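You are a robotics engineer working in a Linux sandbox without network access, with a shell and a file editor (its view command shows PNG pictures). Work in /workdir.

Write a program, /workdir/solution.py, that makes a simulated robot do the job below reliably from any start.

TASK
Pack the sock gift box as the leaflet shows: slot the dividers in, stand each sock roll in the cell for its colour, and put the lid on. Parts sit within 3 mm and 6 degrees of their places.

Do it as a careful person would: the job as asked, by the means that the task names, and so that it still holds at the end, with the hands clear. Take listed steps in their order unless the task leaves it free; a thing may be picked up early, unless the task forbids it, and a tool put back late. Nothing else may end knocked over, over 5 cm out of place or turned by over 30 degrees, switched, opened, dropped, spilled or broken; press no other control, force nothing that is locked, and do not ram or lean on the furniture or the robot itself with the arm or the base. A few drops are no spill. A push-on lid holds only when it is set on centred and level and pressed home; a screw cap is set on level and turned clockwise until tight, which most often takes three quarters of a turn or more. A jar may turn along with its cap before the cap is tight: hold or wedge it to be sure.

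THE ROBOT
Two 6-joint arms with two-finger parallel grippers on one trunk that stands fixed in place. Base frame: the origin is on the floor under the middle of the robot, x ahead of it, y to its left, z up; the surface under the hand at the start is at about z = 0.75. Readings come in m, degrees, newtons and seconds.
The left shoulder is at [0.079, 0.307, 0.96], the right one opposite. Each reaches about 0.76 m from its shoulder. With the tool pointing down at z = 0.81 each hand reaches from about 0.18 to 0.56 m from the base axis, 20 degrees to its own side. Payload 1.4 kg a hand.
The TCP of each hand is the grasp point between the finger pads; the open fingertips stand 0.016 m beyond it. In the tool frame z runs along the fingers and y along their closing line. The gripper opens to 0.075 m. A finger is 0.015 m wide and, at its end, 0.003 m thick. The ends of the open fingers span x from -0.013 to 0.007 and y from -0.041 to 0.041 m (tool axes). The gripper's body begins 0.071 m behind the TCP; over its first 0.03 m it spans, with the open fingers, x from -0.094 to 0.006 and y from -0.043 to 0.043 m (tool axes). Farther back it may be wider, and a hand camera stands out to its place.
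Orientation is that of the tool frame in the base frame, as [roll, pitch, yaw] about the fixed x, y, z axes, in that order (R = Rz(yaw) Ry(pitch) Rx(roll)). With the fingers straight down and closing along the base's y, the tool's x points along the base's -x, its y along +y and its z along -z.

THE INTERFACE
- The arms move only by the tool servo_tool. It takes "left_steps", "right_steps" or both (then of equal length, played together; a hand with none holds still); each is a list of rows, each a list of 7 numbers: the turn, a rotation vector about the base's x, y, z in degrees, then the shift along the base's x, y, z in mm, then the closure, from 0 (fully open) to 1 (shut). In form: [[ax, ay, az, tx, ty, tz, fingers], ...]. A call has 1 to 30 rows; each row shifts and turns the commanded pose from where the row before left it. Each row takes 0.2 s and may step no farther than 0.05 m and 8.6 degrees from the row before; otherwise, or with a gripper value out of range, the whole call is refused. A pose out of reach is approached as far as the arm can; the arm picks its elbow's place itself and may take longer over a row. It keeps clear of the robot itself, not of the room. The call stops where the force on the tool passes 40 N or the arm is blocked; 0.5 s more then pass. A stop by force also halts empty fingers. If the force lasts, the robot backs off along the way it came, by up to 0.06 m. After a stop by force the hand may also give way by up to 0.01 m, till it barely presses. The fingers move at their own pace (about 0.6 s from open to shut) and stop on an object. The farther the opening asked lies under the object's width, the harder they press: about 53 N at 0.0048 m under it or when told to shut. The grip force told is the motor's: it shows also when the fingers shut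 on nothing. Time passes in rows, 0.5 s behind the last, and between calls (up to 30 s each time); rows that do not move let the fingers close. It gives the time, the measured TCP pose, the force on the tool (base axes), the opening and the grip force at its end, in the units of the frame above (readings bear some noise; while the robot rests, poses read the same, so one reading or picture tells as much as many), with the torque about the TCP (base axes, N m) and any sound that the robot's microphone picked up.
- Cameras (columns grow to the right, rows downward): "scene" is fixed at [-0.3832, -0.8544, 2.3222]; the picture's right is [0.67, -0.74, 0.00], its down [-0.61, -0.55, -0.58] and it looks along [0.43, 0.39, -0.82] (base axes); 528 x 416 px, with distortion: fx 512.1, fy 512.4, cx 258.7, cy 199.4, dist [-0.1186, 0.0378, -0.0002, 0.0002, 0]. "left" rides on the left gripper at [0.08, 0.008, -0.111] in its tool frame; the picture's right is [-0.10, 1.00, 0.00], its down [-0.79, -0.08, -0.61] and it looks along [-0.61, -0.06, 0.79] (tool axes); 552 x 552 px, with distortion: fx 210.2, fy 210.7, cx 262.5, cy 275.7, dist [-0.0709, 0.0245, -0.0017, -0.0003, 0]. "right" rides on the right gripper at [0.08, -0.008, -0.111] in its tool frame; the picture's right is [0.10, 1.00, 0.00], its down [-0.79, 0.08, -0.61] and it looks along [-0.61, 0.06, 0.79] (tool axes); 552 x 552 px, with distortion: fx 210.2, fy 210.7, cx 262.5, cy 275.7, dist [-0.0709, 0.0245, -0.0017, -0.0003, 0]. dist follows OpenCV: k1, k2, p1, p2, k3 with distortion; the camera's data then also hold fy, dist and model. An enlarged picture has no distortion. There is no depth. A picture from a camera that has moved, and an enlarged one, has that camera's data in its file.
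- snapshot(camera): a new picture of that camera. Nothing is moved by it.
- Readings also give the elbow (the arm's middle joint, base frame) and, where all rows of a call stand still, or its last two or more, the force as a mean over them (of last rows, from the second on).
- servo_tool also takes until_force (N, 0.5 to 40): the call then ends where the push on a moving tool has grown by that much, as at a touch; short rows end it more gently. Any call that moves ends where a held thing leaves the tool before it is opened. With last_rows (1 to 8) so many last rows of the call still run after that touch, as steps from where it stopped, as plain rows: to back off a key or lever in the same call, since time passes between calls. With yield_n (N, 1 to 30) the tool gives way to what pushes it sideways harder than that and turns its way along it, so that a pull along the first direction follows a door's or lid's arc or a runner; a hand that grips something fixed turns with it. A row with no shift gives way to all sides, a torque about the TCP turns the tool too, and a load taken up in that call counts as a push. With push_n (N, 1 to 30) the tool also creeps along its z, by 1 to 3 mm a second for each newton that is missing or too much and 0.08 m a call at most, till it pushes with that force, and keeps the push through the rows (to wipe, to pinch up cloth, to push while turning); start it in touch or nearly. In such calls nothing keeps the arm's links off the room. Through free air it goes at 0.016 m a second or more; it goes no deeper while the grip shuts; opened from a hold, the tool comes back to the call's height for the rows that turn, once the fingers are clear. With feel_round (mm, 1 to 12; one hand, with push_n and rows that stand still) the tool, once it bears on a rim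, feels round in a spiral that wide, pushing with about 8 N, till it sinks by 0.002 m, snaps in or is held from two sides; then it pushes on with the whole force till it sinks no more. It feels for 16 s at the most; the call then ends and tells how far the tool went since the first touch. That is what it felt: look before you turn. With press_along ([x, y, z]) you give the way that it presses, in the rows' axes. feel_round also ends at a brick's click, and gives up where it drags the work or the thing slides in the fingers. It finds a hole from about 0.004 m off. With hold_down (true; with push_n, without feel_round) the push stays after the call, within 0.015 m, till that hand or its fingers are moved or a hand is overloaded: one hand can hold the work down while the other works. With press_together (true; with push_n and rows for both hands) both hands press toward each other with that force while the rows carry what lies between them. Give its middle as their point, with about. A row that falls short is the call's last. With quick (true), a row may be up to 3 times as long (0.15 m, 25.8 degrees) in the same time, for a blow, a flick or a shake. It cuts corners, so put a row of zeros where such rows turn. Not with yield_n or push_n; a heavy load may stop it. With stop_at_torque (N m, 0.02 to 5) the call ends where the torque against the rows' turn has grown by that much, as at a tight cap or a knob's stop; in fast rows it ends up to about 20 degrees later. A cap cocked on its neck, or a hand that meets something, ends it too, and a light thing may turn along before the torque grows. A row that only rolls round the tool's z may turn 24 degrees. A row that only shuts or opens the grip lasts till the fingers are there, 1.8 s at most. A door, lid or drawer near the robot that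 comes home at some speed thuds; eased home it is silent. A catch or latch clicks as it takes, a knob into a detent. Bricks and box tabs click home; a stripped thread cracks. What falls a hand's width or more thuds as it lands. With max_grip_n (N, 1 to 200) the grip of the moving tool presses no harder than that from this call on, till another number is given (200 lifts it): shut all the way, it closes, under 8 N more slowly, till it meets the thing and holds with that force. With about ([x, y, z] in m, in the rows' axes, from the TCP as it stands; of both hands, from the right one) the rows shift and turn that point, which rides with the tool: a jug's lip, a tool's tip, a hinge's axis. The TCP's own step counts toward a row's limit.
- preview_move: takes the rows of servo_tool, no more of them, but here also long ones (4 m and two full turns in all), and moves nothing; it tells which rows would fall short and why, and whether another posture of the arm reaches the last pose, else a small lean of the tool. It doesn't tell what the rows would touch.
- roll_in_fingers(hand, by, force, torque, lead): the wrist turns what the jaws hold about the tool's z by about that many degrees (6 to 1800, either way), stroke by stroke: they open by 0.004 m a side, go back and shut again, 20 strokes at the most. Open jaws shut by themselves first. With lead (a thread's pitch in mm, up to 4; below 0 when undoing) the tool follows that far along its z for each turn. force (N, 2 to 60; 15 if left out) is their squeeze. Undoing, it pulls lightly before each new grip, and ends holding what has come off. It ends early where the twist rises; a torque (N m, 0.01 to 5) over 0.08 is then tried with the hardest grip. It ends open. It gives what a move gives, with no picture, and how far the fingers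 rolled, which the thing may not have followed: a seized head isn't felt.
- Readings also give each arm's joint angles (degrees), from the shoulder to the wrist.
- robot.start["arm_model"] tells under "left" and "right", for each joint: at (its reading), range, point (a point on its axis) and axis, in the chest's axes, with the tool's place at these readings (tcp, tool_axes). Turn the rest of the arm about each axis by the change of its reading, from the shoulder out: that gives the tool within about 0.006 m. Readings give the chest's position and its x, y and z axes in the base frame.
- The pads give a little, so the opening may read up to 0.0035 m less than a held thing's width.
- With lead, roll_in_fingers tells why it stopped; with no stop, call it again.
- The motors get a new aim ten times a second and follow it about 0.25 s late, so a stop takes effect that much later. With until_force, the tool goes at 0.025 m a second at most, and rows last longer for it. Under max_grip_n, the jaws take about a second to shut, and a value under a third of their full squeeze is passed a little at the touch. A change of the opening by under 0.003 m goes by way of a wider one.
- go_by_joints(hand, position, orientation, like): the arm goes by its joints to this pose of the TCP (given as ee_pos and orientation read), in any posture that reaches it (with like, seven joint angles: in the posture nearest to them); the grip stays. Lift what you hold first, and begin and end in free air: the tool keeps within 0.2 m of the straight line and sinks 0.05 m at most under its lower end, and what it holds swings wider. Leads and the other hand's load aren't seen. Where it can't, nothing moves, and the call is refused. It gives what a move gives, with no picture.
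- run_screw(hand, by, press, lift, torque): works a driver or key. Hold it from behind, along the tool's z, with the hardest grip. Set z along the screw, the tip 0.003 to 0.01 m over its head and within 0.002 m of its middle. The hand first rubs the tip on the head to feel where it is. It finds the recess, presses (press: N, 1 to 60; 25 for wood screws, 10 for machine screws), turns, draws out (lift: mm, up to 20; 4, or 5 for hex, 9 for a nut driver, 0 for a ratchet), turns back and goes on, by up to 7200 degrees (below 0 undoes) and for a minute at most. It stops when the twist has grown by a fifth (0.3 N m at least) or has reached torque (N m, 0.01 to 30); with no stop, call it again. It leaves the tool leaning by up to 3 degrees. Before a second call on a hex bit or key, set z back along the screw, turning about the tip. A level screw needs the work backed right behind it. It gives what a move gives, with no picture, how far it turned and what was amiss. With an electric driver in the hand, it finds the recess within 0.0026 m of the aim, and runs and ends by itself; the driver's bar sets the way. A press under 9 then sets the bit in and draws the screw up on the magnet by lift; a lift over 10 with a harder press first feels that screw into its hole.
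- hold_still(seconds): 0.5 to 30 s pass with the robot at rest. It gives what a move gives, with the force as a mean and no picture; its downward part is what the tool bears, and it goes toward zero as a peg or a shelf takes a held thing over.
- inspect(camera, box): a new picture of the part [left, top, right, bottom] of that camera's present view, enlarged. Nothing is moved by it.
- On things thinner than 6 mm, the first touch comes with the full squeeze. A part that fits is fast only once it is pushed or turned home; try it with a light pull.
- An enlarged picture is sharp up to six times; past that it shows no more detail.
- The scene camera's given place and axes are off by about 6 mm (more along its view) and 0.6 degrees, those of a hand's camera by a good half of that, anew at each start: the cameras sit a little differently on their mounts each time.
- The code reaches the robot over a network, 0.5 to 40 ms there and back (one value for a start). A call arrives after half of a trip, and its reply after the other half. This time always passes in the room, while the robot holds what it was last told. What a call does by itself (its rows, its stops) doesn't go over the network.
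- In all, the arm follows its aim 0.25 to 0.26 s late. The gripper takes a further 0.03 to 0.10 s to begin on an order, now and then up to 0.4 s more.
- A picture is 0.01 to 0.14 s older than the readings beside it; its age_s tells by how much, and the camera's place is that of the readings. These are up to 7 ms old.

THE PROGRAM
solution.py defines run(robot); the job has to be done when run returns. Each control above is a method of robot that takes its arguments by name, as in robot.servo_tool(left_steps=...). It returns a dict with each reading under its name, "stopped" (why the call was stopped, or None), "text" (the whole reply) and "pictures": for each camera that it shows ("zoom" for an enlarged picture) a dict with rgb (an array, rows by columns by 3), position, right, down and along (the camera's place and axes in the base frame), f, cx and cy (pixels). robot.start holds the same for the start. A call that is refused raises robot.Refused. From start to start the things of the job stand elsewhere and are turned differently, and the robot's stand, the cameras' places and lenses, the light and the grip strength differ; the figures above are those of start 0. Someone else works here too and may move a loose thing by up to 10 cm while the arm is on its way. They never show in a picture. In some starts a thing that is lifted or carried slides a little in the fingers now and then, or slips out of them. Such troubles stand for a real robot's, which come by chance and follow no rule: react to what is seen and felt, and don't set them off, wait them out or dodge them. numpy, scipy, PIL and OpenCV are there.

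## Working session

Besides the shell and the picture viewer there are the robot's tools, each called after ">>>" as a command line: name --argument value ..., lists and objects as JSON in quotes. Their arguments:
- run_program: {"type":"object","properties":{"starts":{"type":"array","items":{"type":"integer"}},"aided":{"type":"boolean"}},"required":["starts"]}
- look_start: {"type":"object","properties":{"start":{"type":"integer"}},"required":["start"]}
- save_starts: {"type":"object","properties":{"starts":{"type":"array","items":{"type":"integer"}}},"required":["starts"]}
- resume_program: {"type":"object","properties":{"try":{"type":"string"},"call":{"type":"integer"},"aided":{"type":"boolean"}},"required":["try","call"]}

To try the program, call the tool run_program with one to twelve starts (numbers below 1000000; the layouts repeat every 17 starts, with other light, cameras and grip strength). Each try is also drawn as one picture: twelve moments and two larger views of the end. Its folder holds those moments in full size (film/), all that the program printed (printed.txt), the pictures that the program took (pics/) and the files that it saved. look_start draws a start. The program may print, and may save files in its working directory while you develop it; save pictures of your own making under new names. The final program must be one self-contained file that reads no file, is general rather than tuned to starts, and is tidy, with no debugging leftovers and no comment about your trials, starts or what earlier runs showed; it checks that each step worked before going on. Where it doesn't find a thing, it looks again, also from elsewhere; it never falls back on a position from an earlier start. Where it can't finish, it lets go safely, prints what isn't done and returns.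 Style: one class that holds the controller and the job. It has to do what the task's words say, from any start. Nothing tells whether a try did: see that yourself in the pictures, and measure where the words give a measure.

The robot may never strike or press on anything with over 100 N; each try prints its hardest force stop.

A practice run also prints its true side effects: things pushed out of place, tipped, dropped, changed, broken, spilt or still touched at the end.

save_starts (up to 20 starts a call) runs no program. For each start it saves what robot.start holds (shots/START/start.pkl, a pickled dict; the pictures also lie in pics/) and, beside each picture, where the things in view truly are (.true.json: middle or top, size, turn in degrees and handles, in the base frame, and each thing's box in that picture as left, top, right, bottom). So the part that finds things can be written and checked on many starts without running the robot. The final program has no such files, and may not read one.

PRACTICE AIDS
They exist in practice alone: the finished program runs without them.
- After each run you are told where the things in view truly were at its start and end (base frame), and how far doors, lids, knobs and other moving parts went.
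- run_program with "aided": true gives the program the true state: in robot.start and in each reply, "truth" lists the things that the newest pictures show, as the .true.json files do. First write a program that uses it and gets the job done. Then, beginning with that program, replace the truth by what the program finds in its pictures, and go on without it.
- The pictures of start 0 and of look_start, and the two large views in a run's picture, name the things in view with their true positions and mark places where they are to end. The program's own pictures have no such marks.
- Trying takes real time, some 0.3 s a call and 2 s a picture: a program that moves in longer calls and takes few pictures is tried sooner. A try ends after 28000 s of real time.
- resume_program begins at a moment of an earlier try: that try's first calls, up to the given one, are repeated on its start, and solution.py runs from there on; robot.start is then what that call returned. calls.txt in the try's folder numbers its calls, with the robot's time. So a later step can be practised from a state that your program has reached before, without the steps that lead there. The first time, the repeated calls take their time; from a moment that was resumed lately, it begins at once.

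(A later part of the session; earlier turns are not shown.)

View /workdir/runs/002_start1/pics/000_scene.png

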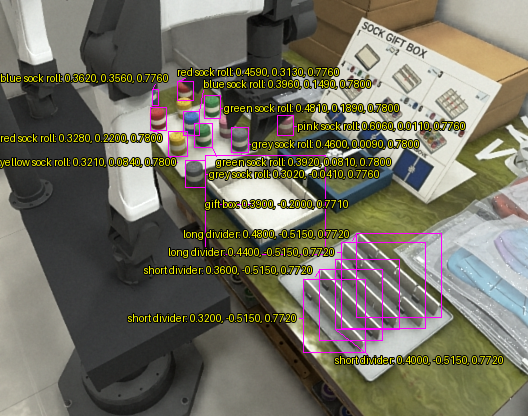

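```bash
cd /workdir; mkdir -p dev; cat > dev/summ.py <<'E'
import pickle, json, numpy as np, cv2
ims={'scene':[], 'left':[], 'right':[]}
for i in range(17):
    s=pickle.load(open(f'shots/{i}/start.pkl','rb'))
    T={}
    for c in ims:
        im=s['pictures'][c]['rgb'].copy()
        cv2.putText(im,str(i),(5,25),0,0.9,(255,0,0),2)
        ims[c].append(im)
        for t in json.load(open(f'shots/{i}/pics/000_{c}.true.json'))['things']:
            T[(t['name'],tuple(t.get('centre',t.get('top',[]))))]=t
    p=s['pictures']['scene']
    print('==',i,p['position'],p['f'],p['rgb'].shape, s['pictures']['left']['f'], s['pictures']['left']['rgb'].shape, s['left_ee_pos'], s['right_ee_pos'], s['chest position'])
    for k,t in sorted(T.items()):
        if 'sock' not in k[0]: print('   ',{a:b for a,b in t.items() if a!='box'})
    print('    socks',[(k[0].split()[0],k[1]) for k in sorted(T) if 'sock' in k[0]])
for c in ims:
    L=[cv2.resize(a,(528,416) if c=='scene' else (552,552)) for a in ims[c]]
    L.append(np.zeros_like(L[0]))
    for j in range(2):
        M=np.vstack([np.hstack(L[j*9+r*3:j*9+r*3+3]) for r in range(3)])
        cv2.imwrite(f'dev/m_{c}{j}.png',M[...,::-1])
E
python3 dev/summ.py
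```

```text
== 0 [-0.3832 -0.8544  2.3222] 512.1 (416, 528, 3) 210.2 (552, 552, 3) [0.2933, 0.4119, 0.9691] [0.3623, -0.2435, 0.971] [0.0001, 0.0002, 0.9601]
    {'name': 'gift box', 'centre': [0.39, -0.2, 0.771], 'size': [0.224, 0.173, 0.042], 'yaw': -90.0, 'tilt': 0, 'foot_top_z': [0.75, 0.792]}
    {'name': 'long divider', 'centre': [0.44, -0.515, 0.772], 'size': [0.209, 0.003, 0.036], 'yaw': -90.0, 'tilt': 0, 'foot_top_z': [0.754, 0.79]}
    {'name': 'long divider', 'centre': [0.48, -0.515, 0.772], 'size': [0.209, 0.003, 0.036], 'yaw': -90.0, 'tilt': 0, 'foot_top_z': [0.754, 0.79]}
    {'name': 'short divider', 'centre': [0.32, -0.515, 0.772], 'size': [0.158, 0.003, 0.036], 'yaw': -90.0, 'tilt': 0, 'foot_top_z': [0.754, 0.79]}
    {'name': 'short divider', 'centre': [0.36, -0.515, 0.772], 'size': [0.158, 0.003, 0.036], 'yaw': -90.0, 'tilt': 0, 'foot_top_z': [0.754, 0.79]}
    {'name': 'short divider', 'centre': [0.4, -0.515, 0.772], 'size': [0.158, 0.003, 0.036], 'yaw': -90.0, 'tilt': 0, 'foot_top_z': [0.754, 0.79]}
    socks [('blue', (0.341, 0.144, 0.78)), ('blue', (0.636, -0.021, 0.776)), ('green', (0.407, 0.082, 0.78)), ('green', (0.462, 0.163, 0.78)), ('grey', (0.28, 0.005, 0.776)), ('grey', (0.326, 0.067, 0.78)), ('pink', (0.421, 0.015, 0.78)), ('red', (0.288, 0.322, 0.776)), ('red', (0.451, 0.346, 0.776)), ('yellow', (0.368, 0.284, 0.776))]
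== 1 [-0.0467 -0.8232  1.4798] 463.2 (416, 528, 3) 210.2 (552, 552, 3) [0.2921, 0.4122, 0.9694] [0.3079, -0.2465, 1.0127] [0.0002, 0.0, 0.9599]
    {'name': 'gift box', 'centre': [0.39, -0.2, 0.771], 'size': [0.224, 0.173, 0.042], 'yaw': -90.0, 'tilt': 0, 'foot_top_z': [0.75, 0.792]}
    {'name': 'long divider', 'centre': [0.44, -0.515, 0.772], 'size': [0.209, 0.003, 0.036], 'yaw': -90.0, 'tilt': 0, 'foot_top_z': [0.754, 0.79]}
    {'name': 'long divider', 'centre': [0.48, -0.515, 0.772], 'size': [0.209, 0.003, 0.036], 'yaw': -90.0, 'tilt': 0, 'foot_top_z': [0.754, 0.79]}
    {'name': 'short divider', 'centre': [0.32, -0.515, 0.772], 'size': [0.158, 0.003, 0.036], 'yaw': -90.0, 'tilt': 0, 'foot_top_z': [0.754, 0.79]}
    {'name': 'short divider', 'centre': [0.36, -0.515, 0.772], 'size': [0.158, 0.003, 0.036], 'yaw': -90.0, 'tilt': 0, 'foot_top_z': [0.754, 0.79]}
    {'name': 'short divider', 'centre': [0.4, -0.515, 0.772], 'size': [0.158, 0.003, 0.036], 'yaw': -90.0, 'tilt': 0, 'foot_top_z': [0.754, 0.79]}
    socks [('blue', (0.362, 0.356, 0.776)), ('blue', (0.396, 0.149, 0.78)), ('green', (0.392, 0.081, 0.78)), ('green', (0.481, 0.189, 0.78)), ('grey', (0.302, -0.041, 0.776)), ('grey', (0.46, 0.009, 0.78)), ('pink', (0.606, 0.011, 0.776)), ('red', (0.328, 0.22, 0.78)), ('red', (0.459, 0.313, 0.776)), ('yellow', (0.321, 0.084, 0.78))]
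== 2 [ 0.2112 -0.7756  1.528 ] 403.1 (416, 528, 3) 210.2 (552, 552, 3) [0.2594, 0.4681, 0.9698] [0.2659, -0.4591, 0.9699] [-0.0, 0.0001, 0.9599]
    {'name': 'gift box', 'centre': [0.49, -0.1, 0.771], 'size': [0.224, 0.173, 0.042], 'yaw': -90.0, 'tilt': 0, 'foot_top_z': [0.75, 0.792]}
    {'name': 'long divider', 'centre': [0.54, -0.415, 0.772], 'size': [0.209, 0.003, 0.036], 'yaw': -90.0, 'tilt': 0, 'foot_top_z': [0.754, 0.79]}
    {'name': 'long divider', 'centre': [0.58, -0.415, 0.772], 'size': [0.209, 0.003, 0.036], 'yaw': -90.0, 'tilt': 0, 'foot_top_z': [0.754, 0.79]}
    {'name': 'short divider', 'centre': [0.42, -0.415, 0.772], 'size': [0.158, 0.003, 0.036], 'yaw': -90.0, 'tilt': 0, 'foot_top_z': [0.754, 0.79]}
    {'name': 'short divider', 'centre': [0.46, -0.415, 0.772], 'size': [0.158, 0.003, 0.036], 'yaw': -90.0, 'tilt': 0, 'foot_top_z': [0.754, 0.79]}
    {'name': 'short divider', 'centre': [0.5, -0.415, 0.772], 'size': [0.158, 0.003, 0.036], 'yaw': -90.0, 'tilt': 0, 'foot_top_z': [0.754, 0.79]}
    socks [('blue', (0.5, 0.249, 0.78)), ('blue', (0.571, 0.317, 0.78)), ('green', (0.5, 0.181, 0.78)), ('green', (0.571, 0.249, 0.78)), ('grey', (0.429, 0.113, 0.78)), ('grey', (0.743, 0.061, 0.776)), ('pink', (0.5, 0.113, 0.78)), ('red', (0.417, 0.287, 0.781)), ('red', (0.552, 0.388, 0.776)), ('yellow', (0.434, 0.423, 0.776))]
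== 3 [ 0.1775 -0.8151  1.9279] 509.1 (416, 528, 3) 210.2 (552, 552, 3) [0.2373, 0.4933, 0.97] [0.2842, -0.4312, 0.9935] [0.0, 0.0002, 0.9599]
    {'name': 'gift box', 'centre': [0.49, -0.05, 0.771], 'size': [0.224, 0.173, 0.042], 'yaw': -90.0, 'tilt': 0, 'foot_top_z': [0.75, 0.792]}
    {'name': 'long divider', 'centre': [0.54, -0.365, 0.772], 'size': [0.209, 0.003, 0.036], 'yaw': -90.0, 'tilt': 0, 'foot_top_z': [0.754, 0.79]}
    {'name': 'long divider', 'centre': [0.58, -0.365, 0.772], 'size': [0.209, 0.003, 0.036], 'yaw': -90.0, 'tilt': 0, 'foot_top_z': [0.754, 0.79]}
    {'name': 'short divider', 'centre': [0.42, -0.365, 0.772], 'size': [0.158, 0.003, 0.036], 'yaw': -90.0, 'tilt': 0, 'foot_top_z': [0.754, 0.79]}
    {'name': 'short divider', 'centre': [0.46, -0.365, 0.772], 'size': [0.158, 0.003, 0.036], 'yaw': -90.0, 'tilt': 0, 'foot_top_z': [0.754, 0.79]}
    {'name': 'short divider', 'centre': [0.5, -0.365, 0.772], 'size': [0.158, 0.003, 0.036], 'yaw': -90.0, 'tilt': 0, 'foot_top_z': [0.754, 0.79]}
    socks [('blue', (0.493, 0.298, 0.78)), ('blue', (0.548, 0.38, 0.78)), ('green', (0.472, 0.375, 0.781)), ('green', (0.567, 0.291, 0.78)), ('grey', (0.376, 0.121, 0.776)), ('grey', (0.591, 0.18, 0.78)), ('pink', (0.521, 0.165, 0.78)), ('red', (0.417, 0.318, 0.78)), ('red', (0.424, 0.436, 0.776)), ('yellow', (0.438, 0.217, 0.78))]
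== 4 [0.0884 0.1409 1.8446] 405.3 (416, 528, 3) 210.2 (552, 552, 3) [0.2484, 0.4787, 0.9696] [0.2756, -0.4485, 0.9705] [0.0001, 0.0001, 0.9599]
    {'name': 'gift box', 'centre': [0.44, -0.1, 0.771], 'size': [0.224, 0.173, 0.042], 'yaw': -90.0, 'tilt': 0, 'foot_top_z': [0.75, 0.792]}
    {'name': 'long divider', 'centre': [0.49, -0.415, 0.772], 'size': [0.209, 0.003, 0.036], 'yaw': -90.0, 'tilt': 0, 'foot_top_z': [0.754, 0.79]}
    {'name': 'long divider', 'centre': [0.53, -0.415, 0.772], 'size': [0.209, 0.003, 0.036], 'yaw': -90.0, 'tilt': 0, 'foot_top_z': [0.754, 0.79]}
    {'name': 'short divider', 'centre': [0.37, -0.415, 0.772], 'size': [0.158, 0.003, 0.036], 'yaw': -90.0, 'tilt': 0, 'foot_top_z': [0.754, 0.79]}
    {'name': 'short divider', 'centre': [0.41, -0.415, 0.772], 'size': [0.158, 0.003, 0.036], 'yaw': -90.0, 'tilt': 0, 'foot_top_z': [0.754, 0.79]}
    {'name': 'short divider', 'centre': [0.45, -0.415, 0.772], 'size': [0.158, 0.003, 0.036], 'yaw': -90.0, 'tilt': 0, 'foot_top_z': [0.754, 0.79]}
    socks [('blue', (0.48, 0.387, 0.776)), ('blue', (0.482, 0.248, 0.78)), ('green', (0.4, 0.389, 0.776)), ('green', (0.45, 0.181, 0.78)), ('grey', (0.379, 0.113, 0.78)), ('grey', (0.652, 0.086, 0.776)), ('pink', (0.45, 0.113, 0.78)), ('red', (0.379, 0.249, 0.78)), ('red', (0.545, 0.384, 0.776)), ('yellow', (0.379, 0.181, 0.78))]
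== 5 [-0.285  -0.8352  2.2343] 512.1 (416, 528, 3) 210.2 (552, 552, 3) [0.3227, 0.3388, 0.9706] [0.303, -0.3873, 0.9687] [-0.0, 0.0001, 0.9598]
    {'name': 'gift box', 'centre': [0.39, 0.0, 0.771], 'size': [0.224, 0.173, 0.042], 'yaw': -90.0, 'tilt': 0, 'foot_top_z': [0.75, 0.792]}
    {'name': 'long divider', 'centre': [0.44, -0.315, 0.772], 'size': [0.209, 0.003, 0.036], 'yaw': -90.0, 'tilt': 0, 'foot_top_z': [0.754, 0.79]}
    {'name': 'long divider', 'centre': [0.48, -0.315, 0.772], 'size': [0.209, 0.003, 0.036], 'yaw': -90.0, 'tilt': 0, 'foot_top_z': [0.754, 0.79]}
    {'name': 'short divider', 'centre': [0.32, -0.315, 0.772], 'size': [0.158, 0.003, 0.036], 'yaw': -90.0, 'tilt': 0, 'foot_top_z': [0.754, 0.79]}
    {'name': 'short divider', 'centre': [0.36, -0.315, 0.772], 'size': [0.158, 0.003, 0.036], 'yaw': -90.0, 'tilt': 0, 'foot_top_z': [0.754, 0.79]}
    {'name': 'short divider', 'centre': [0.4, -0.315, 0.772], 'size': [0.158, 0.003, 0.036], 'yaw': -90.0, 'tilt': 0, 'foot_top_z': [0.754, 0.79]}
    socks [('blue', (0.4, 0.349, 0.78)), ('blue', (0.471, 0.417, 0.78)), ('green', (0.327, 0.387, 0.78)), ('green', (0.41, 0.536, 0.776)), ('grey', (0.319, 0.15, 0.776)), ('grey', (0.471, 0.213, 0.78)), ('pink', (0.578, 0.19, 0.776)), ('red', (0.29, 0.486, 0.776)), ('red', (0.485, 0.49, 0.776)), ('yellow', (0.271, 0.289, 0.776))]
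== 6 [ 0.2165 -0.7069  1.6412] 376.1 (416, 528, 3) 210.2 (552, 552, 3) [0.3144, 0.114, 0.9716] [0.2557, -0.471, 0.9987] [0.0002, 0.0001, 0.96]
    {'name': 'gift box', 'centre': [0.49, -0.15, 0.771], 'size': [0.224, 0.173, 0.042], 'yaw': -90.0, 'tilt': 0, 'foot_top_z': [0.75, 0.792]}
    {'name': 'long divider', 'centre': [0.54, -0.465, 0.772], 'size': [0.209, 0.003, 0.036], 'yaw': -90.0, 'tilt': 0, 'foot_top_z': [0.754, 0.79]}
    {'name': 'long divider', 'centre': [0.58, -0.465, 0.772], 'size': [0.209, 0.003, 0.036], 'yaw': -90.0, 'tilt': 0, 'foot_top_z': [0.754, 0.79]}
    {'name': 'short divider', 'centre': [0.42, -0.465, 0.772], 'size': [0.158, 0.003, 0.036], 'yaw': -90.0, 'tilt': 0, 'foot_top_z': [0.754, 0.79]}
    {'name': 'short divider', 'centre': [0.46, -0.465, 0.772], 'size': [0.158, 0.003, 0.036], 'yaw': -90.0, 'tilt': 0, 'foot_top_z': [0.754, 0.79]}
    {'name': 'short divider', 'centre': [0.5, -0.465, 0.772], 'size': [0.158, 0.003, 0.036], 'yaw': -90.0, 'tilt': 0, 'foot_top_z': [0.754, 0.79]}
    socks [('blue', (0.484, 0.34, 0.776)), ('blue', (0.5, 0.199, 0.78)), ('green', (0.5, 0.131, 0.78)), ('green', (0.501, 0.271, 0.78)), ('grey', (0.376, 0.006, 0.776)), ('grey', (0.571, 0.063, 0.78)), ('pink', (0.584, 0.399, 0.776)), ('red', (0.429, 0.267, 0.78)), ('red', (0.729, 0.029, 0.776)), ('yellow', (0.429, 0.131, 0.78))]
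== 7 [-0.1632 -0.5265  2.0001] 512.1 (416, 528, 3) 210.2 (552, 552, 3) [0.2804, 0.2769, 1.0256] [0.309, -0.3722, 0.9686] [0.0, -0.0, 0.9601]
    {'name': 'gift box', 'centre': [0.34, 0.0, 0.771], 'size': [0.224, 0.173, 0.042], 'yaw': -90.0, 'tilt': 0, 'foot_top_z': [0.75, 0.792]}
    {'name': 'long divider', 'centre': [0.39, -0.315, 0.772], 'size': [0.209, 0.003, 0.036], 'yaw': -90.0, 'tilt': 0, 'foot_top_z': [0.754, 0.79]}
    {'name': 'long divider', 'centre': [0.43, -0.315, 0.772], 'size': [0.209, 0.003, 0.036], 'yaw': -90.0, 'tilt': 0, 'foot_top_z': [0.754, 0.79]}
    {'name': 'short divider', 'centre': [0.27, -0.315, 0.772], 'size': [0.158, 0.003, 0.036], 'yaw': -90.0, 'tilt': 0, 'foot_top_z': [0.754, 0.79]}
    {'name': 'short divider', 'centre': [0.31, -0.315, 0.772], 'size': [0.158, 0.003, 0.036], 'yaw': -90.0, 'tilt': 0, 'foot_top_z': [0.754, 0.79]}
    {'name': 'short divider', 'centre': [0.35, -0.315, 0.772], 'size': [0.158, 0.003, 0.036], 'yaw': -90.0, 'tilt': 0, 'foot_top_z': [0.754, 0.79]}
    socks [('blue', (0.421, 0.417, 0.78)), ('blue', (0.532, 0.154, 0.776)), ('green', (0.35, 0.281, 0.78)), ('green', (0.361, 0.369, 0.78)), ('grey', (0.279, 0.213, 0.78)), ('grey', (0.421, 0.213, 0.78)), ('pink', (0.61, 0.164, 0.776)), ('red', (0.304, 0.349, 0.78)), ('red', (0.387, 0.526, 0.776)), ('yellow', (0.219, 0.347, 0.778))]
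== 8 [ 0.158  -0.045   1.8821] 376.7 (416, 528, 3) 210.2 (552, 552, 3) [0.277, 0.4464, 0.97] [0.3395, -0.2009, 0.9714] [0.0, 0.0, 0.9599]
    {'name': 'gift box', 'centre': [0.44, -0.15, 0.771], 'size': [0.224, 0.173, 0.042], 'yaw': -90.0, 'tilt': 0, 'foot_top_z': [0.75, 0.792]}
    {'name': 'long divider', 'centre': [0.49, -0.465, 0.772], 'size': [0.209, 0.003, 0.036], 'yaw': -90.0, 'tilt': 0, 'foot_top_z': [0.754, 0.79]}
    {'name': 'long divider', 'centre': [0.53, -0.465, 0.772], 'size': [0.209, 0.003, 0.036], 'yaw': -90.0, 'tilt': 0, 'foot_top_z': [0.754, 0.79]}
    {'name': 'short divider', 'centre': [0.37, -0.465, 0.772], 'size': [0.158, 0.003, 0.036], 'yaw': -90.0, 'tilt': 0, 'foot_top_z': [0.754, 0.79]}
    {'name': 'short divider', 'centre': [0.41, -0.465, 0.772], 'size': [0.158, 0.003, 0.036], 'yaw': -90.0, 'tilt': 0, 'foot_top_z': [0.754, 0.79]}
    {'name': 'short divider', 'centre': [0.45, -0.465, 0.772], 'size': [0.158, 0.003, 0.036], 'yaw': -90.0, 'tilt': 0, 'foot_top_z': [0.754, 0.79]}
    socks [('blue', (0.519, 0.356, 0.776)), ('blue', (0.521, 0.267, 0.78)), ('green', (0.448, 0.4, 0.776)), ('green', (0.521, 0.199, 0.78)), ('grey', (0.379, 0.063, 0.78)), ('grey', (0.701, 0.01, 0.776)), ('pink', (0.45, 0.063, 0.78)), ('red', (0.379, 0.267, 0.78)), ('red', (0.449, 0.177, 0.78)), ('yellow', (0.379, 0.131, 0.78))]
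== 9 [0.0678 0.4288 1.7101] 495.3 (416, 528, 3) 210.2 (552, 552, 3) [0.2771, 0.4456, 0.9691] [0.3366, -0.2052, 0.9716] [-0.0, -0.0, 0.9599]
    {'name': 'gift box', 'centre': [0.44, -0.15, 0.771], 'size': [0.224, 0.173, 0.042], 'yaw': -90.0, 'tilt': 0, 'foot_top_z': [0.75, 0.792]}
    {'name': 'long divider', 'centre': [0.49, -0.465, 0.772], 'size': [0.209, 0.003, 0.036], 'yaw': -90.0, 'tilt': 0, 'foot_top_z': [0.754, 0.79]}
    {'name': 'long divider', 'centre': [0.53, -0.465, 0.772], 'size': [0.209, 0.003, 0.036], 'yaw': -90.0, 'tilt': 0, 'foot_top_z': [0.754, 0.79]}
    {'name': 'short divider', 'centre': [0.37, -0.465, 0.772], 'size': [0.158, 0.003, 0.036], 'yaw': -90.0, 'tilt': 0, 'foot_top_z': [0.754, 0.79]}
    {'name': 'short divider', 'centre': [0.41, -0.465, 0.772], 'size': [0.158, 0.003, 0.036], 'yaw': -90.0, 'tilt': 0, 'foot_top_z': [0.754, 0.79]}
    {'name': 'short divider', 'centre': [0.45, -0.465, 0.772], 'size': [0.158, 0.003, 0.036], 'yaw': -90.0, 'tilt': 0, 'foot_top_z': [0.754, 0.79]}
    socks [('blue', (0.45, 0.199, 0.78)), ('blue', (0.498, 0.364, 0.776)), ('green', (0.521, 0.199, 0.78)), ('green', (0.642, 0.026, 0.776)), ('grey', (0.379, 0.063, 0.78)), ('grey', (0.521, 0.063, 0.78)), ('pink', (0.45, 0.063, 0.78)), ('red', (0.379, 0.199, 0.78)), ('red', (0.379, 0.267, 0.78)), ('yellow', (0.321, 0.339, 0.776))]
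== 10 [-0.0208  0.9691  1.7094] 512.1 (416, 528, 3) 210.2 (552, 552, 3) [0.3182, 0.2347, 0.9711] [0.289, -0.4227, 0.9703] [-0.0001, -0.0001, 0.96]
    {'name': 'gift box', 'centre': [0.39, -0.05, 0.771], 'size': [0.224, 0.173, 0.042], 'yaw': -90.0, 'tilt': 0, 'foot_top_z': [0.75, 0.792]}
    {'name': 'long divider', 'centre': [0.44, -0.365, 0.772], 'size': [0.209, 0.003, 0.036], 'yaw': -90.0, 'tilt': 0, 'foot_top_z': [0.754, 0.79]}
    {'name': 'long divider', 'centre': [0.48, -0.365, 0.772], 'size': [0.209, 0.003, 0.036], 'yaw': -90.0, 'tilt': 0, 'foot_top_z': [0.754, 0.79]}
    {'name': 'short divider', 'centre': [0.32, -0.365, 0.772], 'size': [0.158, 0.003, 0.036], 'yaw': -90.0, 'tilt': 0, 'foot_top_z': [0.754, 0.79]}
    {'name': 'short divider', 'centre': [0.36, -0.365, 0.772], 'size': [0.158, 0.003, 0.036], 'yaw': -90.0, 'tilt': 0, 'foot_top_z': [0.754, 0.79]}
    {'name': 'short divider', 'centre': [0.4, -0.365, 0.772], 'size': [0.158, 0.003, 0.036], 'yaw': -90.0, 'tilt': 0, 'foot_top_z': [0.754, 0.79]}
    socks [('blue', (0.385, 0.302, 0.78)), ('blue', (0.471, 0.367, 0.78)), ('green', (0.4, 0.231, 0.78)), ('green', (0.471, 0.299, 0.78)), ('grey', (0.329, 0.163, 0.78)), ('grey', (0.471, 0.163, 0.78)), ('pink', (0.645, 0.131, 0.776)), ('red', (0.31, 0.435, 0.776)), ('red', (0.329, 0.367, 0.78)), ('yellow', (0.319, 0.269, 0.78))]
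== 11 [0.2849 0.5372 1.7416] 360.9 (416, 528, 3) 210.2 (552, 552, 3) [0.2545, 0.473, 0.9698] [0.2692, -0.4525, 1.0207] [0.0001, 0.0001, 0.9599]
    {'name': 'gift box', 'centre': [0.49, -0.1, 0.771], 'size': [0.224, 0.173, 0.042], 'yaw': -90.0, 'tilt': 0, 'foot_top_z': [0.75, 0.792]}
    {'name': 'long divider', 'centre': [0.54, -0.415, 0.772], 'size': [0.209, 0.003, 0.036], 'yaw': -90.0, 'tilt': 0, 'foot_top_z': [0.754, 0.79]}
    {'name': 'long divider', 'centre': [0.58, -0.415, 0.772], 'size': [0.209, 0.003, 0.036], 'yaw': -90.0, 'tilt': 0, 'foot_top_z': [0.754, 0.79]}
    {'name': 'short divider', 'centre': [0.42, -0.415, 0.772], 'size': [0.158, 0.003, 0.036], 'yaw': -90.0, 'tilt': 0, 'foot_top_z': [0.754, 0.79]}
    {'name': 'short divider', 'centre': [0.46, -0.415, 0.772], 'size': [0.158, 0.003, 0.036], 'yaw': -90.0, 'tilt': 0, 'foot_top_z': [0.754, 0.79]}
    {'name': 'short divider', 'centre': [0.5, -0.415, 0.772], 'size': [0.158, 0.003, 0.036], 'yaw': -90.0, 'tilt': 0, 'foot_top_z': [0.754, 0.79]}
    socks [('blue', (0.522, 0.447, 0.776)), ('blue', (0.527, 0.324, 0.78)), ('green', (0.5, 0.181, 0.78)), ('green', (0.571, 0.249, 0.78)), ('grey', (0.429, 0.113, 0.78)), ('grey', (0.702, 0.101, 0.776)), ('pink', (0.5, 0.113, 0.78)), ('red', (0.429, 0.249, 0.78)), ('red', (0.429, 0.317, 0.78)), ('yellow', (0.429, 0.181, 0.78))]
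== 12 [-0.4753  1.5921  2.0584] 512.1 (416, 528, 3) 210.2 (552, 552, 3) [0.3075, 0.1326, 0.9715] [0.253, -0.4699, 1.0208] [0.0001, 0.0, 0.96]
    {'name': 'gift box', 'centre': [0.39, -0.15, 0.771], 'size': [0.224, 0.173, 0.042], 'yaw': -90.0, 'tilt': 0, 'foot_top_z': [0.75, 0.792]}
    {'name': 'long divider', 'centre': [0.44, -0.465, 0.772], 'size': [0.209, 0.003, 0.036], 'yaw': -90.0, 'tilt': 0, 'foot_top_z': [0.754, 0.79]}
    {'name': 'long divider', 'centre': [0.48, -0.465, 0.772], 'size': [0.209, 0.003, 0.036], 'yaw': -90.0, 'tilt': 0, 'foot_top_z': [0.754, 0.79]}
    {'name': 'short divider', 'centre': [0.32, -0.465, 0.772], 'size': [0.158, 0.003, 0.036], 'yaw': -90.0, 'tilt': 0, 'foot_top_z': [0.754, 0.79]}
    {'name': 'short divider', 'centre': [0.36, -0.465, 0.772], 'size': [0.158, 0.003, 0.036], 'yaw': -90.0, 'tilt': 0, 'foot_top_z': [0.754, 0.79]}
    {'name': 'short divider', 'centre': [0.4, -0.465, 0.772], 'size': [0.158, 0.003, 0.036], 'yaw': -90.0, 'tilt': 0, 'foot_top_z': [0.754, 0.79]}
    socks [('blue', (0.398, 0.367, 0.776)), ('blue', (0.4, 0.199, 0.78)), ('green', (0.4, 0.131, 0.78)), ('green', (0.473, 0.252, 0.78)), ('grey', (0.471, 0.063, 0.78)), ('grey', (0.611, 0.027, 0.776)), ('pink', (0.4, 0.063, 0.78)), ('red', (0.269, 0.283, 0.778)), ('red', (0.32, 0.22, 0.78)), ('yellow', (0.329, 0.131, 0.78))]
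== 13 [ 0.3867 -0.6838  1.6914] 368.0 (416, 528, 3) 210.2 (552, 552, 3) [0.314, 0.1105, 0.9715] [0.2964, -0.1548, 0.9954] [0.0, -0.0001, 0.96]
    {'name': 'gift box', 'centre': [0.49, -0.15, 0.771], 'size': [0.224, 0.173, 0.042], 'yaw': -90.0, 'tilt': 0, 'foot_top_z': [0.75, 0.792]}
    {'name': 'long divider', 'centre': [0.54, -0.465, 0.772], 'size': [0.209, 0.003, 0.036], 'yaw': -90.0, 'tilt': 0, 'foot_top_z': [0.754, 0.79]}
    {'name': 'long divider', 'centre': [0.58, -0.465, 0.772], 'size': [0.209, 0.003, 0.036], 'yaw': -90.0, 'tilt': 0, 'foot_top_z': [0.754, 0.79]}
    {'name': 'short divider', 'centre': [0.42, -0.465, 0.772], 'size': [0.158, 0.003, 0.036], 'yaw': -90.0, 'tilt': 0, 'foot_top_z': [0.754, 0.79]}
    {'name': 'short divider', 'centre': [0.46, -0.465, 0.772], 'size': [0.158, 0.003, 0.036], 'yaw': -90.0, 'tilt': 0, 'foot_top_z': [0.754, 0.79]}
    {'name': 'short divider', 'centre': [0.5, -0.465, 0.772], 'size': [0.158, 0.003, 0.036], 'yaw': -90.0, 'tilt': 0, 'foot_top_z': [0.754, 0.79]}
    socks [('blue', (0.379, 0.366, 0.776)), ('blue', (0.571, 0.267, 0.78)), ('green', (0.571, 0.199, 0.78)), ('green', (0.741, 0.009, 0.776)), ('grey', (0.429, 0.063, 0.78)), ('grey', (0.571, 0.063, 0.78)), ('pink', (0.5, 0.063, 0.78)), ('red', (0.429, 0.199, 0.78)), ('red', (0.497, 0.251, 0.78)), ('yellow', (0.429, 0.131, 0.78))]
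== 14 [-0.4907  1.6948  2.2256] 512.1 (416, 528, 3) 210.2 (552, 552, 3) [0.2881, 0.3836, 0.9707] [0.3129, -0.3623, 0.9681] [0.0001, -0.0001, 0.96]
    {'name': 'gift box', 'centre': [0.34, 0.0, 0.771], 'size': [0.224, 0.173, 0.042], 'yaw': -90.0, 'tilt': 0, 'foot_top_z': [0.75, 0.792]}
    {'name': 'long divider', 'centre': [0.39, -0.315, 0.772], 'size': [0.209, 0.003, 0.036], 'yaw': -90.0, 'tilt': 0, 'foot_top_z': [0.754, 0.79]}
    {'name': 'long divider', 'centre': [0.43, -0.315, 0.772], 'size': [0.209, 0.003, 0.036], 'yaw': -90.0, 'tilt': 0, 'foot_top_z': [0.754, 0.79]}
    {'name': 'short divider', 'centre': [0.27, -0.315, 0.772], 'size': [0.158, 0.003, 0.036], 'yaw': -90.0, 'tilt': 0, 'foot_top_z': [0.754, 0.79]}
    {'name': 'short divider', 'centre': [0.31, -0.315, 0.772], 'size': [0.158, 0.003, 0.036], 'yaw': -90.0, 'tilt': 0, 'foot_top_z': [0.754, 0.79]}
    {'name': 'short divider', 'centre': [0.35, -0.315, 0.772], 'size': [0.158, 0.003, 0.036], 'yaw': -90.0, 'tilt': 0, 'foot_top_z': [0.754, 0.79]}
    socks [('blue', (0.35, 0.349, 0.78)), ('blue', (0.373, 0.415, 0.78)), ('green', (0.282, 0.425, 0.78)), ('green', (0.35, 0.281, 0.78)), ('grey', (0.279, 0.213, 0.78)), ('grey', (0.578, 0.171, 0.776)), ('pink', (0.35, 0.213, 0.78)), ('red', (0.281, 0.355, 0.78)), ('red', (0.392, 0.558, 0.776)), ('yellow', (0.279, 0.281, 0.78))]
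== 15 [-0.3324  0.7865  2.3115] 512.1 (416, 528, 3) 210.2 (552, 552, 3) [0.3056, 0.133, 1.0014] [0.3009, -0.1441, 0.9714] [0.0001, 0.0, 0.9599]
    {'name': 'gift box', 'centre': [0.34, -0.1, 0.771], 'size': [0.224, 0.173, 0.042], 'yaw': -90.0, 'tilt': 0, 'foot_top_z': [0.75, 0.792]}
    {'name': 'long divider', 'centre': [0.39, -0.415, 0.772], 'size': [0.209, 0.003, 0.036], 'yaw': -90.0, 'tilt': 0, 'foot_top_z': [0.754, 0.79]}
    {'name': 'long divider', 'centre': [0.43, -0.415, 0.772], 'size': [0.209, 0.003, 0.036], 'yaw': -90.0, 'tilt': 0, 'foot_top_z': [0.754, 0.79]}
    {'name': 'short divider', 'centre': [0.27, -0.415, 0.772], 'size': [0.158, 0.003, 0.036], 'yaw': -90.0, 'tilt': 0, 'foot_top_z': [0.754, 0.79]}
    {'name': 'short divider', 'centre': [0.31, -0.415, 0.772], 'size': [0.158, 0.003, 0.036], 'yaw': -90.0, 'tilt': 0, 'foot_top_z': [0.754, 0.79]}
    {'name': 'short divider', 'centre': [0.35, -0.415, 0.772], 'size': [0.158, 0.003, 0.036], 'yaw': -90.0, 'tilt': 0, 'foot_top_z': [0.754, 0.79]}
    socks [('blue', (0.35, 0.249, 0.78)), ('blue', (0.421, 0.317, 0.78)), ('green', (0.35, 0.181, 0.78)), ('green', (0.588, 0.06, 0.776)), ('grey', (0.279, 0.113, 0.78)), ('grey', (0.381, 0.384, 0.776)), ('pink', (0.408, 0.451, 0.776)), ('red', (0.279, 0.249, 0.78)), ('red', (0.294, 0.385, 0.776)), ('yellow', (0.279, 0.181, 0.78))]
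== 16 [-0.2994  0.9749  1.558 ] 512.1 (416, 528, 3) 210.2 (552, 552, 3) [0.2905, 0.1671, 1.0036] [0.2869, -0.4245, 0.9685] [-0.0, -0.0001, 0.9601]
    {'name': 'gift box', 'centre': [0.34, -0.05, 0.771], 'size': [0.224, 0.173, 0.042], 'yaw': -90.0, 'tilt': 0, 'foot_top_z': [0.75, 0.792]}
    {'name': 'long divider', 'centre': [0.39, -0.365, 0.772], 'size': [0.209, 0.003, 0.036], 'yaw': -90.0, 'tilt': 0, 'foot_top_z': [0.754, 0.79]}
    {'name': 'long divider', 'centre': [0.43, -0.365, 0.772], 'size': [0.209, 0.003, 0.036], 'yaw': -90.0, 'tilt': 0, 'foot_top_z': [0.754, 0.79]}
    {'name': 'short divider', 'centre': [0.27, -0.365, 0.772], 'size': [0.158, 0.003, 0.036], 'yaw': -90.0, 'tilt': 0, 'foot_top_z': [0.754, 0.79]}
    {'name': 'short divider', 'centre': [0.31, -0.365, 0.772], 'size': [0.158, 0.003, 0.036], 'yaw': -90.0, 'tilt': 0, 'foot_top_z': [0.754, 0.79]}
    {'name': 'short divider', 'centre': [0.35, -0.365, 0.772], 'size': [0.158, 0.003, 0.036], 'yaw': -90.0, 'tilt': 0, 'foot_top_z': [0.754, 0.79]}
    socks [('blue', (0.418, 0.432, 0.776)), ('blue', (0.421, 0.367, 0.78)), ('green', (0.35, 0.231, 0.78)), ('green', (0.421, 0.299, 0.78)), ('grey', (0.279, 0.163, 0.78)), ('grey', (0.546, 0.103, 0.776)), ('pink', (0.35, 0.163, 0.78)), ('red', (0.242, 0.438, 0.776)), ('red', (0.327, 0.467, 0.776)), ('yellow', (0.267, 0.267, 0.781))]
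```

View /workdir/dev/m_scene0.png

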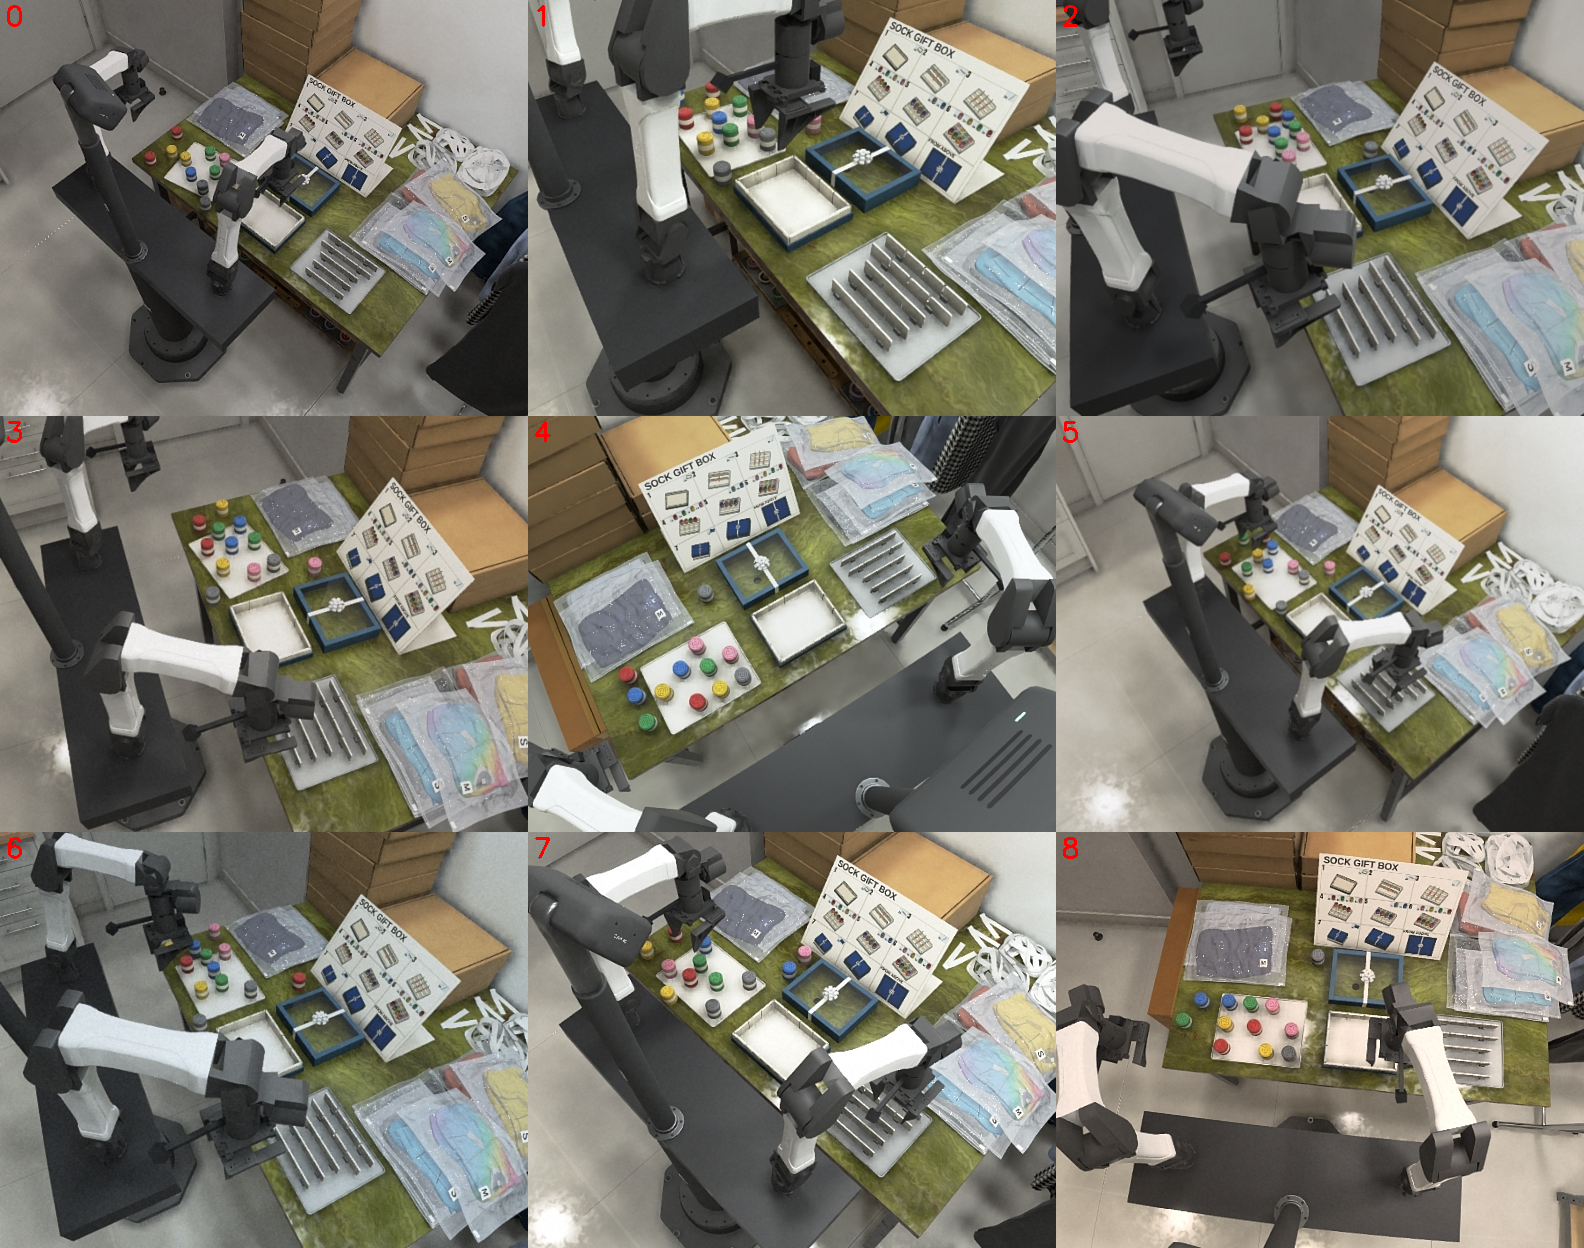

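```bash
cd /workdir; cat > solution.py <<'E'
import numpy as np, os
def run(robot):
    print(os.getcwd(), os.listdir('.'))
    print(robot.start.get('truth'))
    print([a for a in dir(robot) if not a.startswith('_')])
    for box in ([250,15,420,135],[255,20,340,85],[330,20,415,85],[255,55,340,130],[330,55,415,130],[262,110,362,185],[262,170,362,245],[110,140,260,245]):
        r=robot.inspect(camera='scene',box=box)
        p=r['pictures']['zoom']
        print({a:(b if a!='rgb' else b.shape) for a,b in p.items()})
    print(r['text'])
E
```

```text
(no output)
```

>>> run_program --starts '[8]' --aided true

```text
start 8: the program ran to its end; ended at 0 s after 8 calls; force stops 0; side effects: none; picture: runs/003_start8/film.png
truly, at the start (base frame, m): gift box middle [0.44, -0.15, 0.771], turned -90.0 degrees; long divider middle [0.49, -0.465, 0.772], turned -90.0 degrees; long divider middle [0.53, -0.465, 0.772], turned -90.0 degrees; short divider middle [0.37, -0.465, 0.772], turned -90.0 degrees; short divider middle [0.41, -0.465, 0.772], turned -90.0 degrees; short divider middle [0.45, -0.465, 0.772], turned -90.0 degrees; pink sock roll middle [0.45, 0.063, 0.78], turned -90.0 degrees; yellow sock roll middle [0.379, 0.131, 0.78], turned -53.0 degrees; green sock roll middle [0.521, 0.199, 0.78], turned -16.0 degrees; red sock roll middle [0.379, 0.267, 0.78], turned 21.0 degrees; blue sock roll middle [0.519, 0.356, 0.776], turned 92.0 degrees; grey sock roll middle [0.701, 0.01, 0.776], turned 2.0 degrees; grey sock roll middle [0.379, 0.063, 0.78], turned 132.0 degrees; blue sock roll middle [0.521, 0.267, 0.78], turned 169.0 degrees; red sock roll middle [0.449, 0.177, 0.78], turned -104.0 degrees; green sock roll middle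 [0.448, 0.4, 0.776], turned 178.0 degrees
truly, at the end (base frame, m): gift box middle [0.44, -0.15, 0.771], turned -90.0 degrees; long divider middle [0.49, -0.465, 0.772], turned -90.0 degrees; long divider middle [0.53, -0.465, 0.772], turned -90.0 degrees; short divider middle [0.37, -0.465, 0.772], turned -90.0 degrees; short divider middle [0.41, -0.465, 0.772], turned -90.0 degrees; short divider middle [0.45, -0.465, 0.772], turned -90.0 degrees; pink sock roll middle [0.45, 0.063, 0.78], turned -90.0 degrees; yellow sock roll middle [0.379, 0.131, 0.78], turned -53.0 degrees; green sock roll middle [0.521, 0.199, 0.78], turned -16.0 degrees; red sock roll middle [0.379, 0.267, 0.78], turned 21.0 degrees; blue sock roll middle [0.519, 0.356, 0.776], turned 92.0 degrees; grey sock roll middle [0.701, 0.01, 0.776], turned 2.0 degrees; grey sock roll middle [0.379, 0.063, 0.78], turned 132.0 degrees; blue sock roll middle [0.521, 0.267, 0.78], turned 169.0 degrees; red sock roll middle [0.449, 0.177, 0.78], turned -104.0 degrees; green sock roll middle [0.448, 0.4, 0.776], turned 178.0 degrees
52], 'yaw': 169.0, 'tilt': 0, 'foot_top_z': [0.754, 0.806]}, {'name': 'red sock roll', 'centre': [0.449, 0.177, 0.78], 'size': [0.042, 0.042, 0.052], 'yaw': -104.0, 'tilt': 0, 'foot_top_z': [0.754, 0.806]}, {'name': 'green sock roll', 'centre': [0.448, 0.4, 0.776], 'size': [0.042, 0.042, 0.052], 'yaw': 178.0, 'tilt': 0, 'foot_top_z': [0.75, 0.802]}]
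['Refused', 'start']
{'position': array([ 0.158 , -0.045 ,  1.8821]), 'right': array([ 0.0981, -0.9952,  0.    ]), 'down': array([-0.9601, -0.0946, -0.2631]), 'along': array([ 0.2618,  0.0258, -0.9648]), 'f': 1116.6, 'cx': 26.5, 'cy': 591.2, 'age_s': 0.082, 'rgb': (419, 528, 3)}
{'position': array([ 0.158 , -0.045 ,  1.8821]), 'right': array([ 0.0981, -0.9952,  0.    ]), 'down': array([-0.9601, -0.0946, -0.2631]), 'along': array([ 0.2618,  0.0258, -0.9648]), 'f': 2269.0, 'cx': 22.9, 'cy': 1114.2, 'age_s': 0.065, 'rgb': (419, 528, 3)}
{'position': array([ 0.158 , -0.045 ,  1.8821]), 'right': array([ 0.0981, -0.9952,  0.    ]), 'down': array([-0.9601, -0.0946, -0.2631]), 'along': array([ 0.2618,  0.0258, -0.9648]), 'f': 2183.1, 'cx': -419.7, 'cy': 1088.6, 'age_s': 0.039, 'rgb': (419, 528, 3)}
{'position': array([ 0.158 , -0.045 ,  1.8821]), 'right': array([ 0.0981, -0.9952,  0.    ]), 'down': array([-0.9601, -0.0946, -0.2631]), 'along': array([ 0.2618,  0.0258, -0.9648]), 'f': 2023.0, 'cx': 51.0, 'cy': 792.1, 'age_s': 0.089, 'rgb': (419, 528, 3)}
{'position': array([ 0.158 , -0.045 ,  1.8821]), 'right': array([ 0.0981, -0.9952,  0.    ]), 'down': array([-0.9601, -0.0946, -0.2631]), 'along': array([ 0.2618,  0.0258, -0.9648]), 'f': 1979.1, 'cx': -350.5, 'cy': 785.9, 'age_s': 0.062, 'rgb': (419, 528, 3)}
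{'position': array([ 0.158 , -0.045 ,  1.8821]), 'right': array([ 0.0981, -0.9952,  0.    ]), 'down': array([-0.9601, -0.0946, -0.2631]), 'along': array([ 0.2618,  0.0258, -0.9648]), 'f': 1956.8, 'cx': -17.1, 'cy': 481.9, 'age_s': 0.046, 'rgb': (419, 528, 3)}
{'position': array([ 0.158 , -0.045 ,  1.8821]), 'right': array([ 0.0981, -0.9952,  0.    ]), 'down': array([-0.9601, -0.0946, -0.2631]), 'along': array([ 0.2618,  0.0258, -0.9648]), 'f': 1967.4, 'cx': -17.2, 'cy': 166.3, 'age_s': 0.076, 'rgb': (419, 528, 3)}
{'position': array([ 0.158 , -0.045 ,  1.8821]), 'right': array([ 0.0981, -0.9952,  0.    ]), 'down': array([-0.9601, -0.0946, -0.2631]), 'along': array([ 0.2618,  0.0258, -0.9648]), 'f': 1298.8, 'cx': 523.6, 'cy': 233.5, 'age_s': 0.049, 'rgb': (419, 528, 3)}
3.45 times; it has an f, cx and cy of its own
```

```bash
cd /workdir; ls runs/003_start8 runs/003_start8/*/; head -c 600 runs/003_start8/printed.txt; cat runs/003_start8/calls.txt; cat > dev/mont.py <<'E'
import sys, cv2, numpy as np
out=sys.argv[1]; cols=int(sys.argv[2]); sc=float(sys.argv[3]); fs=sys.argv[4:]
L=[cv2.imread(f) for f in fs]
h=max(a.shape[0] for a in L); w=max(a.shape[1] for a in L)
P=[]
for a,f in zip(L,fs):
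    b=np.zeros((h,w,3),np.uint8); b[:a.shape[0],:a.shape[1]]=a
    b=cv2.resize(b,None,fx=sc,fy=sc,interpolation=cv2.INTER_AREA if sc<1 else cv2.INTER_CUBIC)
    cv2.putText(b,f.split('/')[-1][:-4],(3,12),0,0.45,(0,0,255),1); P.append(b)
while len(P)%cols: P.append(np.zeros_like(P[0]))
cv2.imwrite(out,np.vstack([np.hstack(P[i:i+cols]) for i in range(0,len(P),cols)]))
E
python3 dev/mont.py dev/a.png 3 1 runs/003_start8/pics/*zoom*.png
```

```text
runs/003_start8:
calls.txt
film
film.png
pics
printed.txt
solution.py

runs/003_start8/film/:
00_0s.png
01_0s.png
02_0s.png
03_0s.png
04_0s.png
05_0s.png
06_0s.png
07_0s.png
08_0s.png
09_0s.png
10_0s.png
11_0s.png

runs/003_start8/pics/:
000_left.json
000_left.png
000_right.json
000_right.png
000_scene.json
000_scene.png
001_zoom.json
001_zoom.png
002_zoom.json
002_zoom.png
003_zoom.json
003_zoom.png
004_zoom.json
004_zoom.png
005_zoom.json
005_zoom.png
006_zoom.json
006_zoom.png
007_zoom.json
007_zoom.png
008_zoom.json
008_zoom.png
/workdir/runs/003_start8 ['.link', 'solution.py', 'printed.txt', 'pics']
[{'name': 'gift box', 'centre': [0.44, -0.15, 0.771], 'size': [0.224, 0.173, 0.042], 'yaw': -90.0, 'tilt': 0, 'foot_top_z': [0.75, 0.792]}, {'name': 'long divider', 'centre': [0.49, -0.465, 0.772], 'size': [0.209, 0.003, 0.036], 'yaw': -90.0, 'tilt': 0, 'foot_top_z': [0.754, 0.79]}, {'name': 'long divider', 'centre': [0.53, -0.465, 0.772], 'size': [0.209, 0.003, 0.036], 'yaw': -90.0, 'tilt': 0, 'foot_top_z': [0.754, 0.79]}, {'name': 'short divider', 'centre': [0.37, -0.465, 0.772], 'size': [0.158, 0.003, 0.036], 'yaw': -91 0.0 s inspect
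2 0.1 s inspect
3 0.1 s inspect
4 0.2 s inspect
5 0.2 s inspect
6 0.3 s inspect
7 0.3 s inspect
8 0.3 s inspect
```

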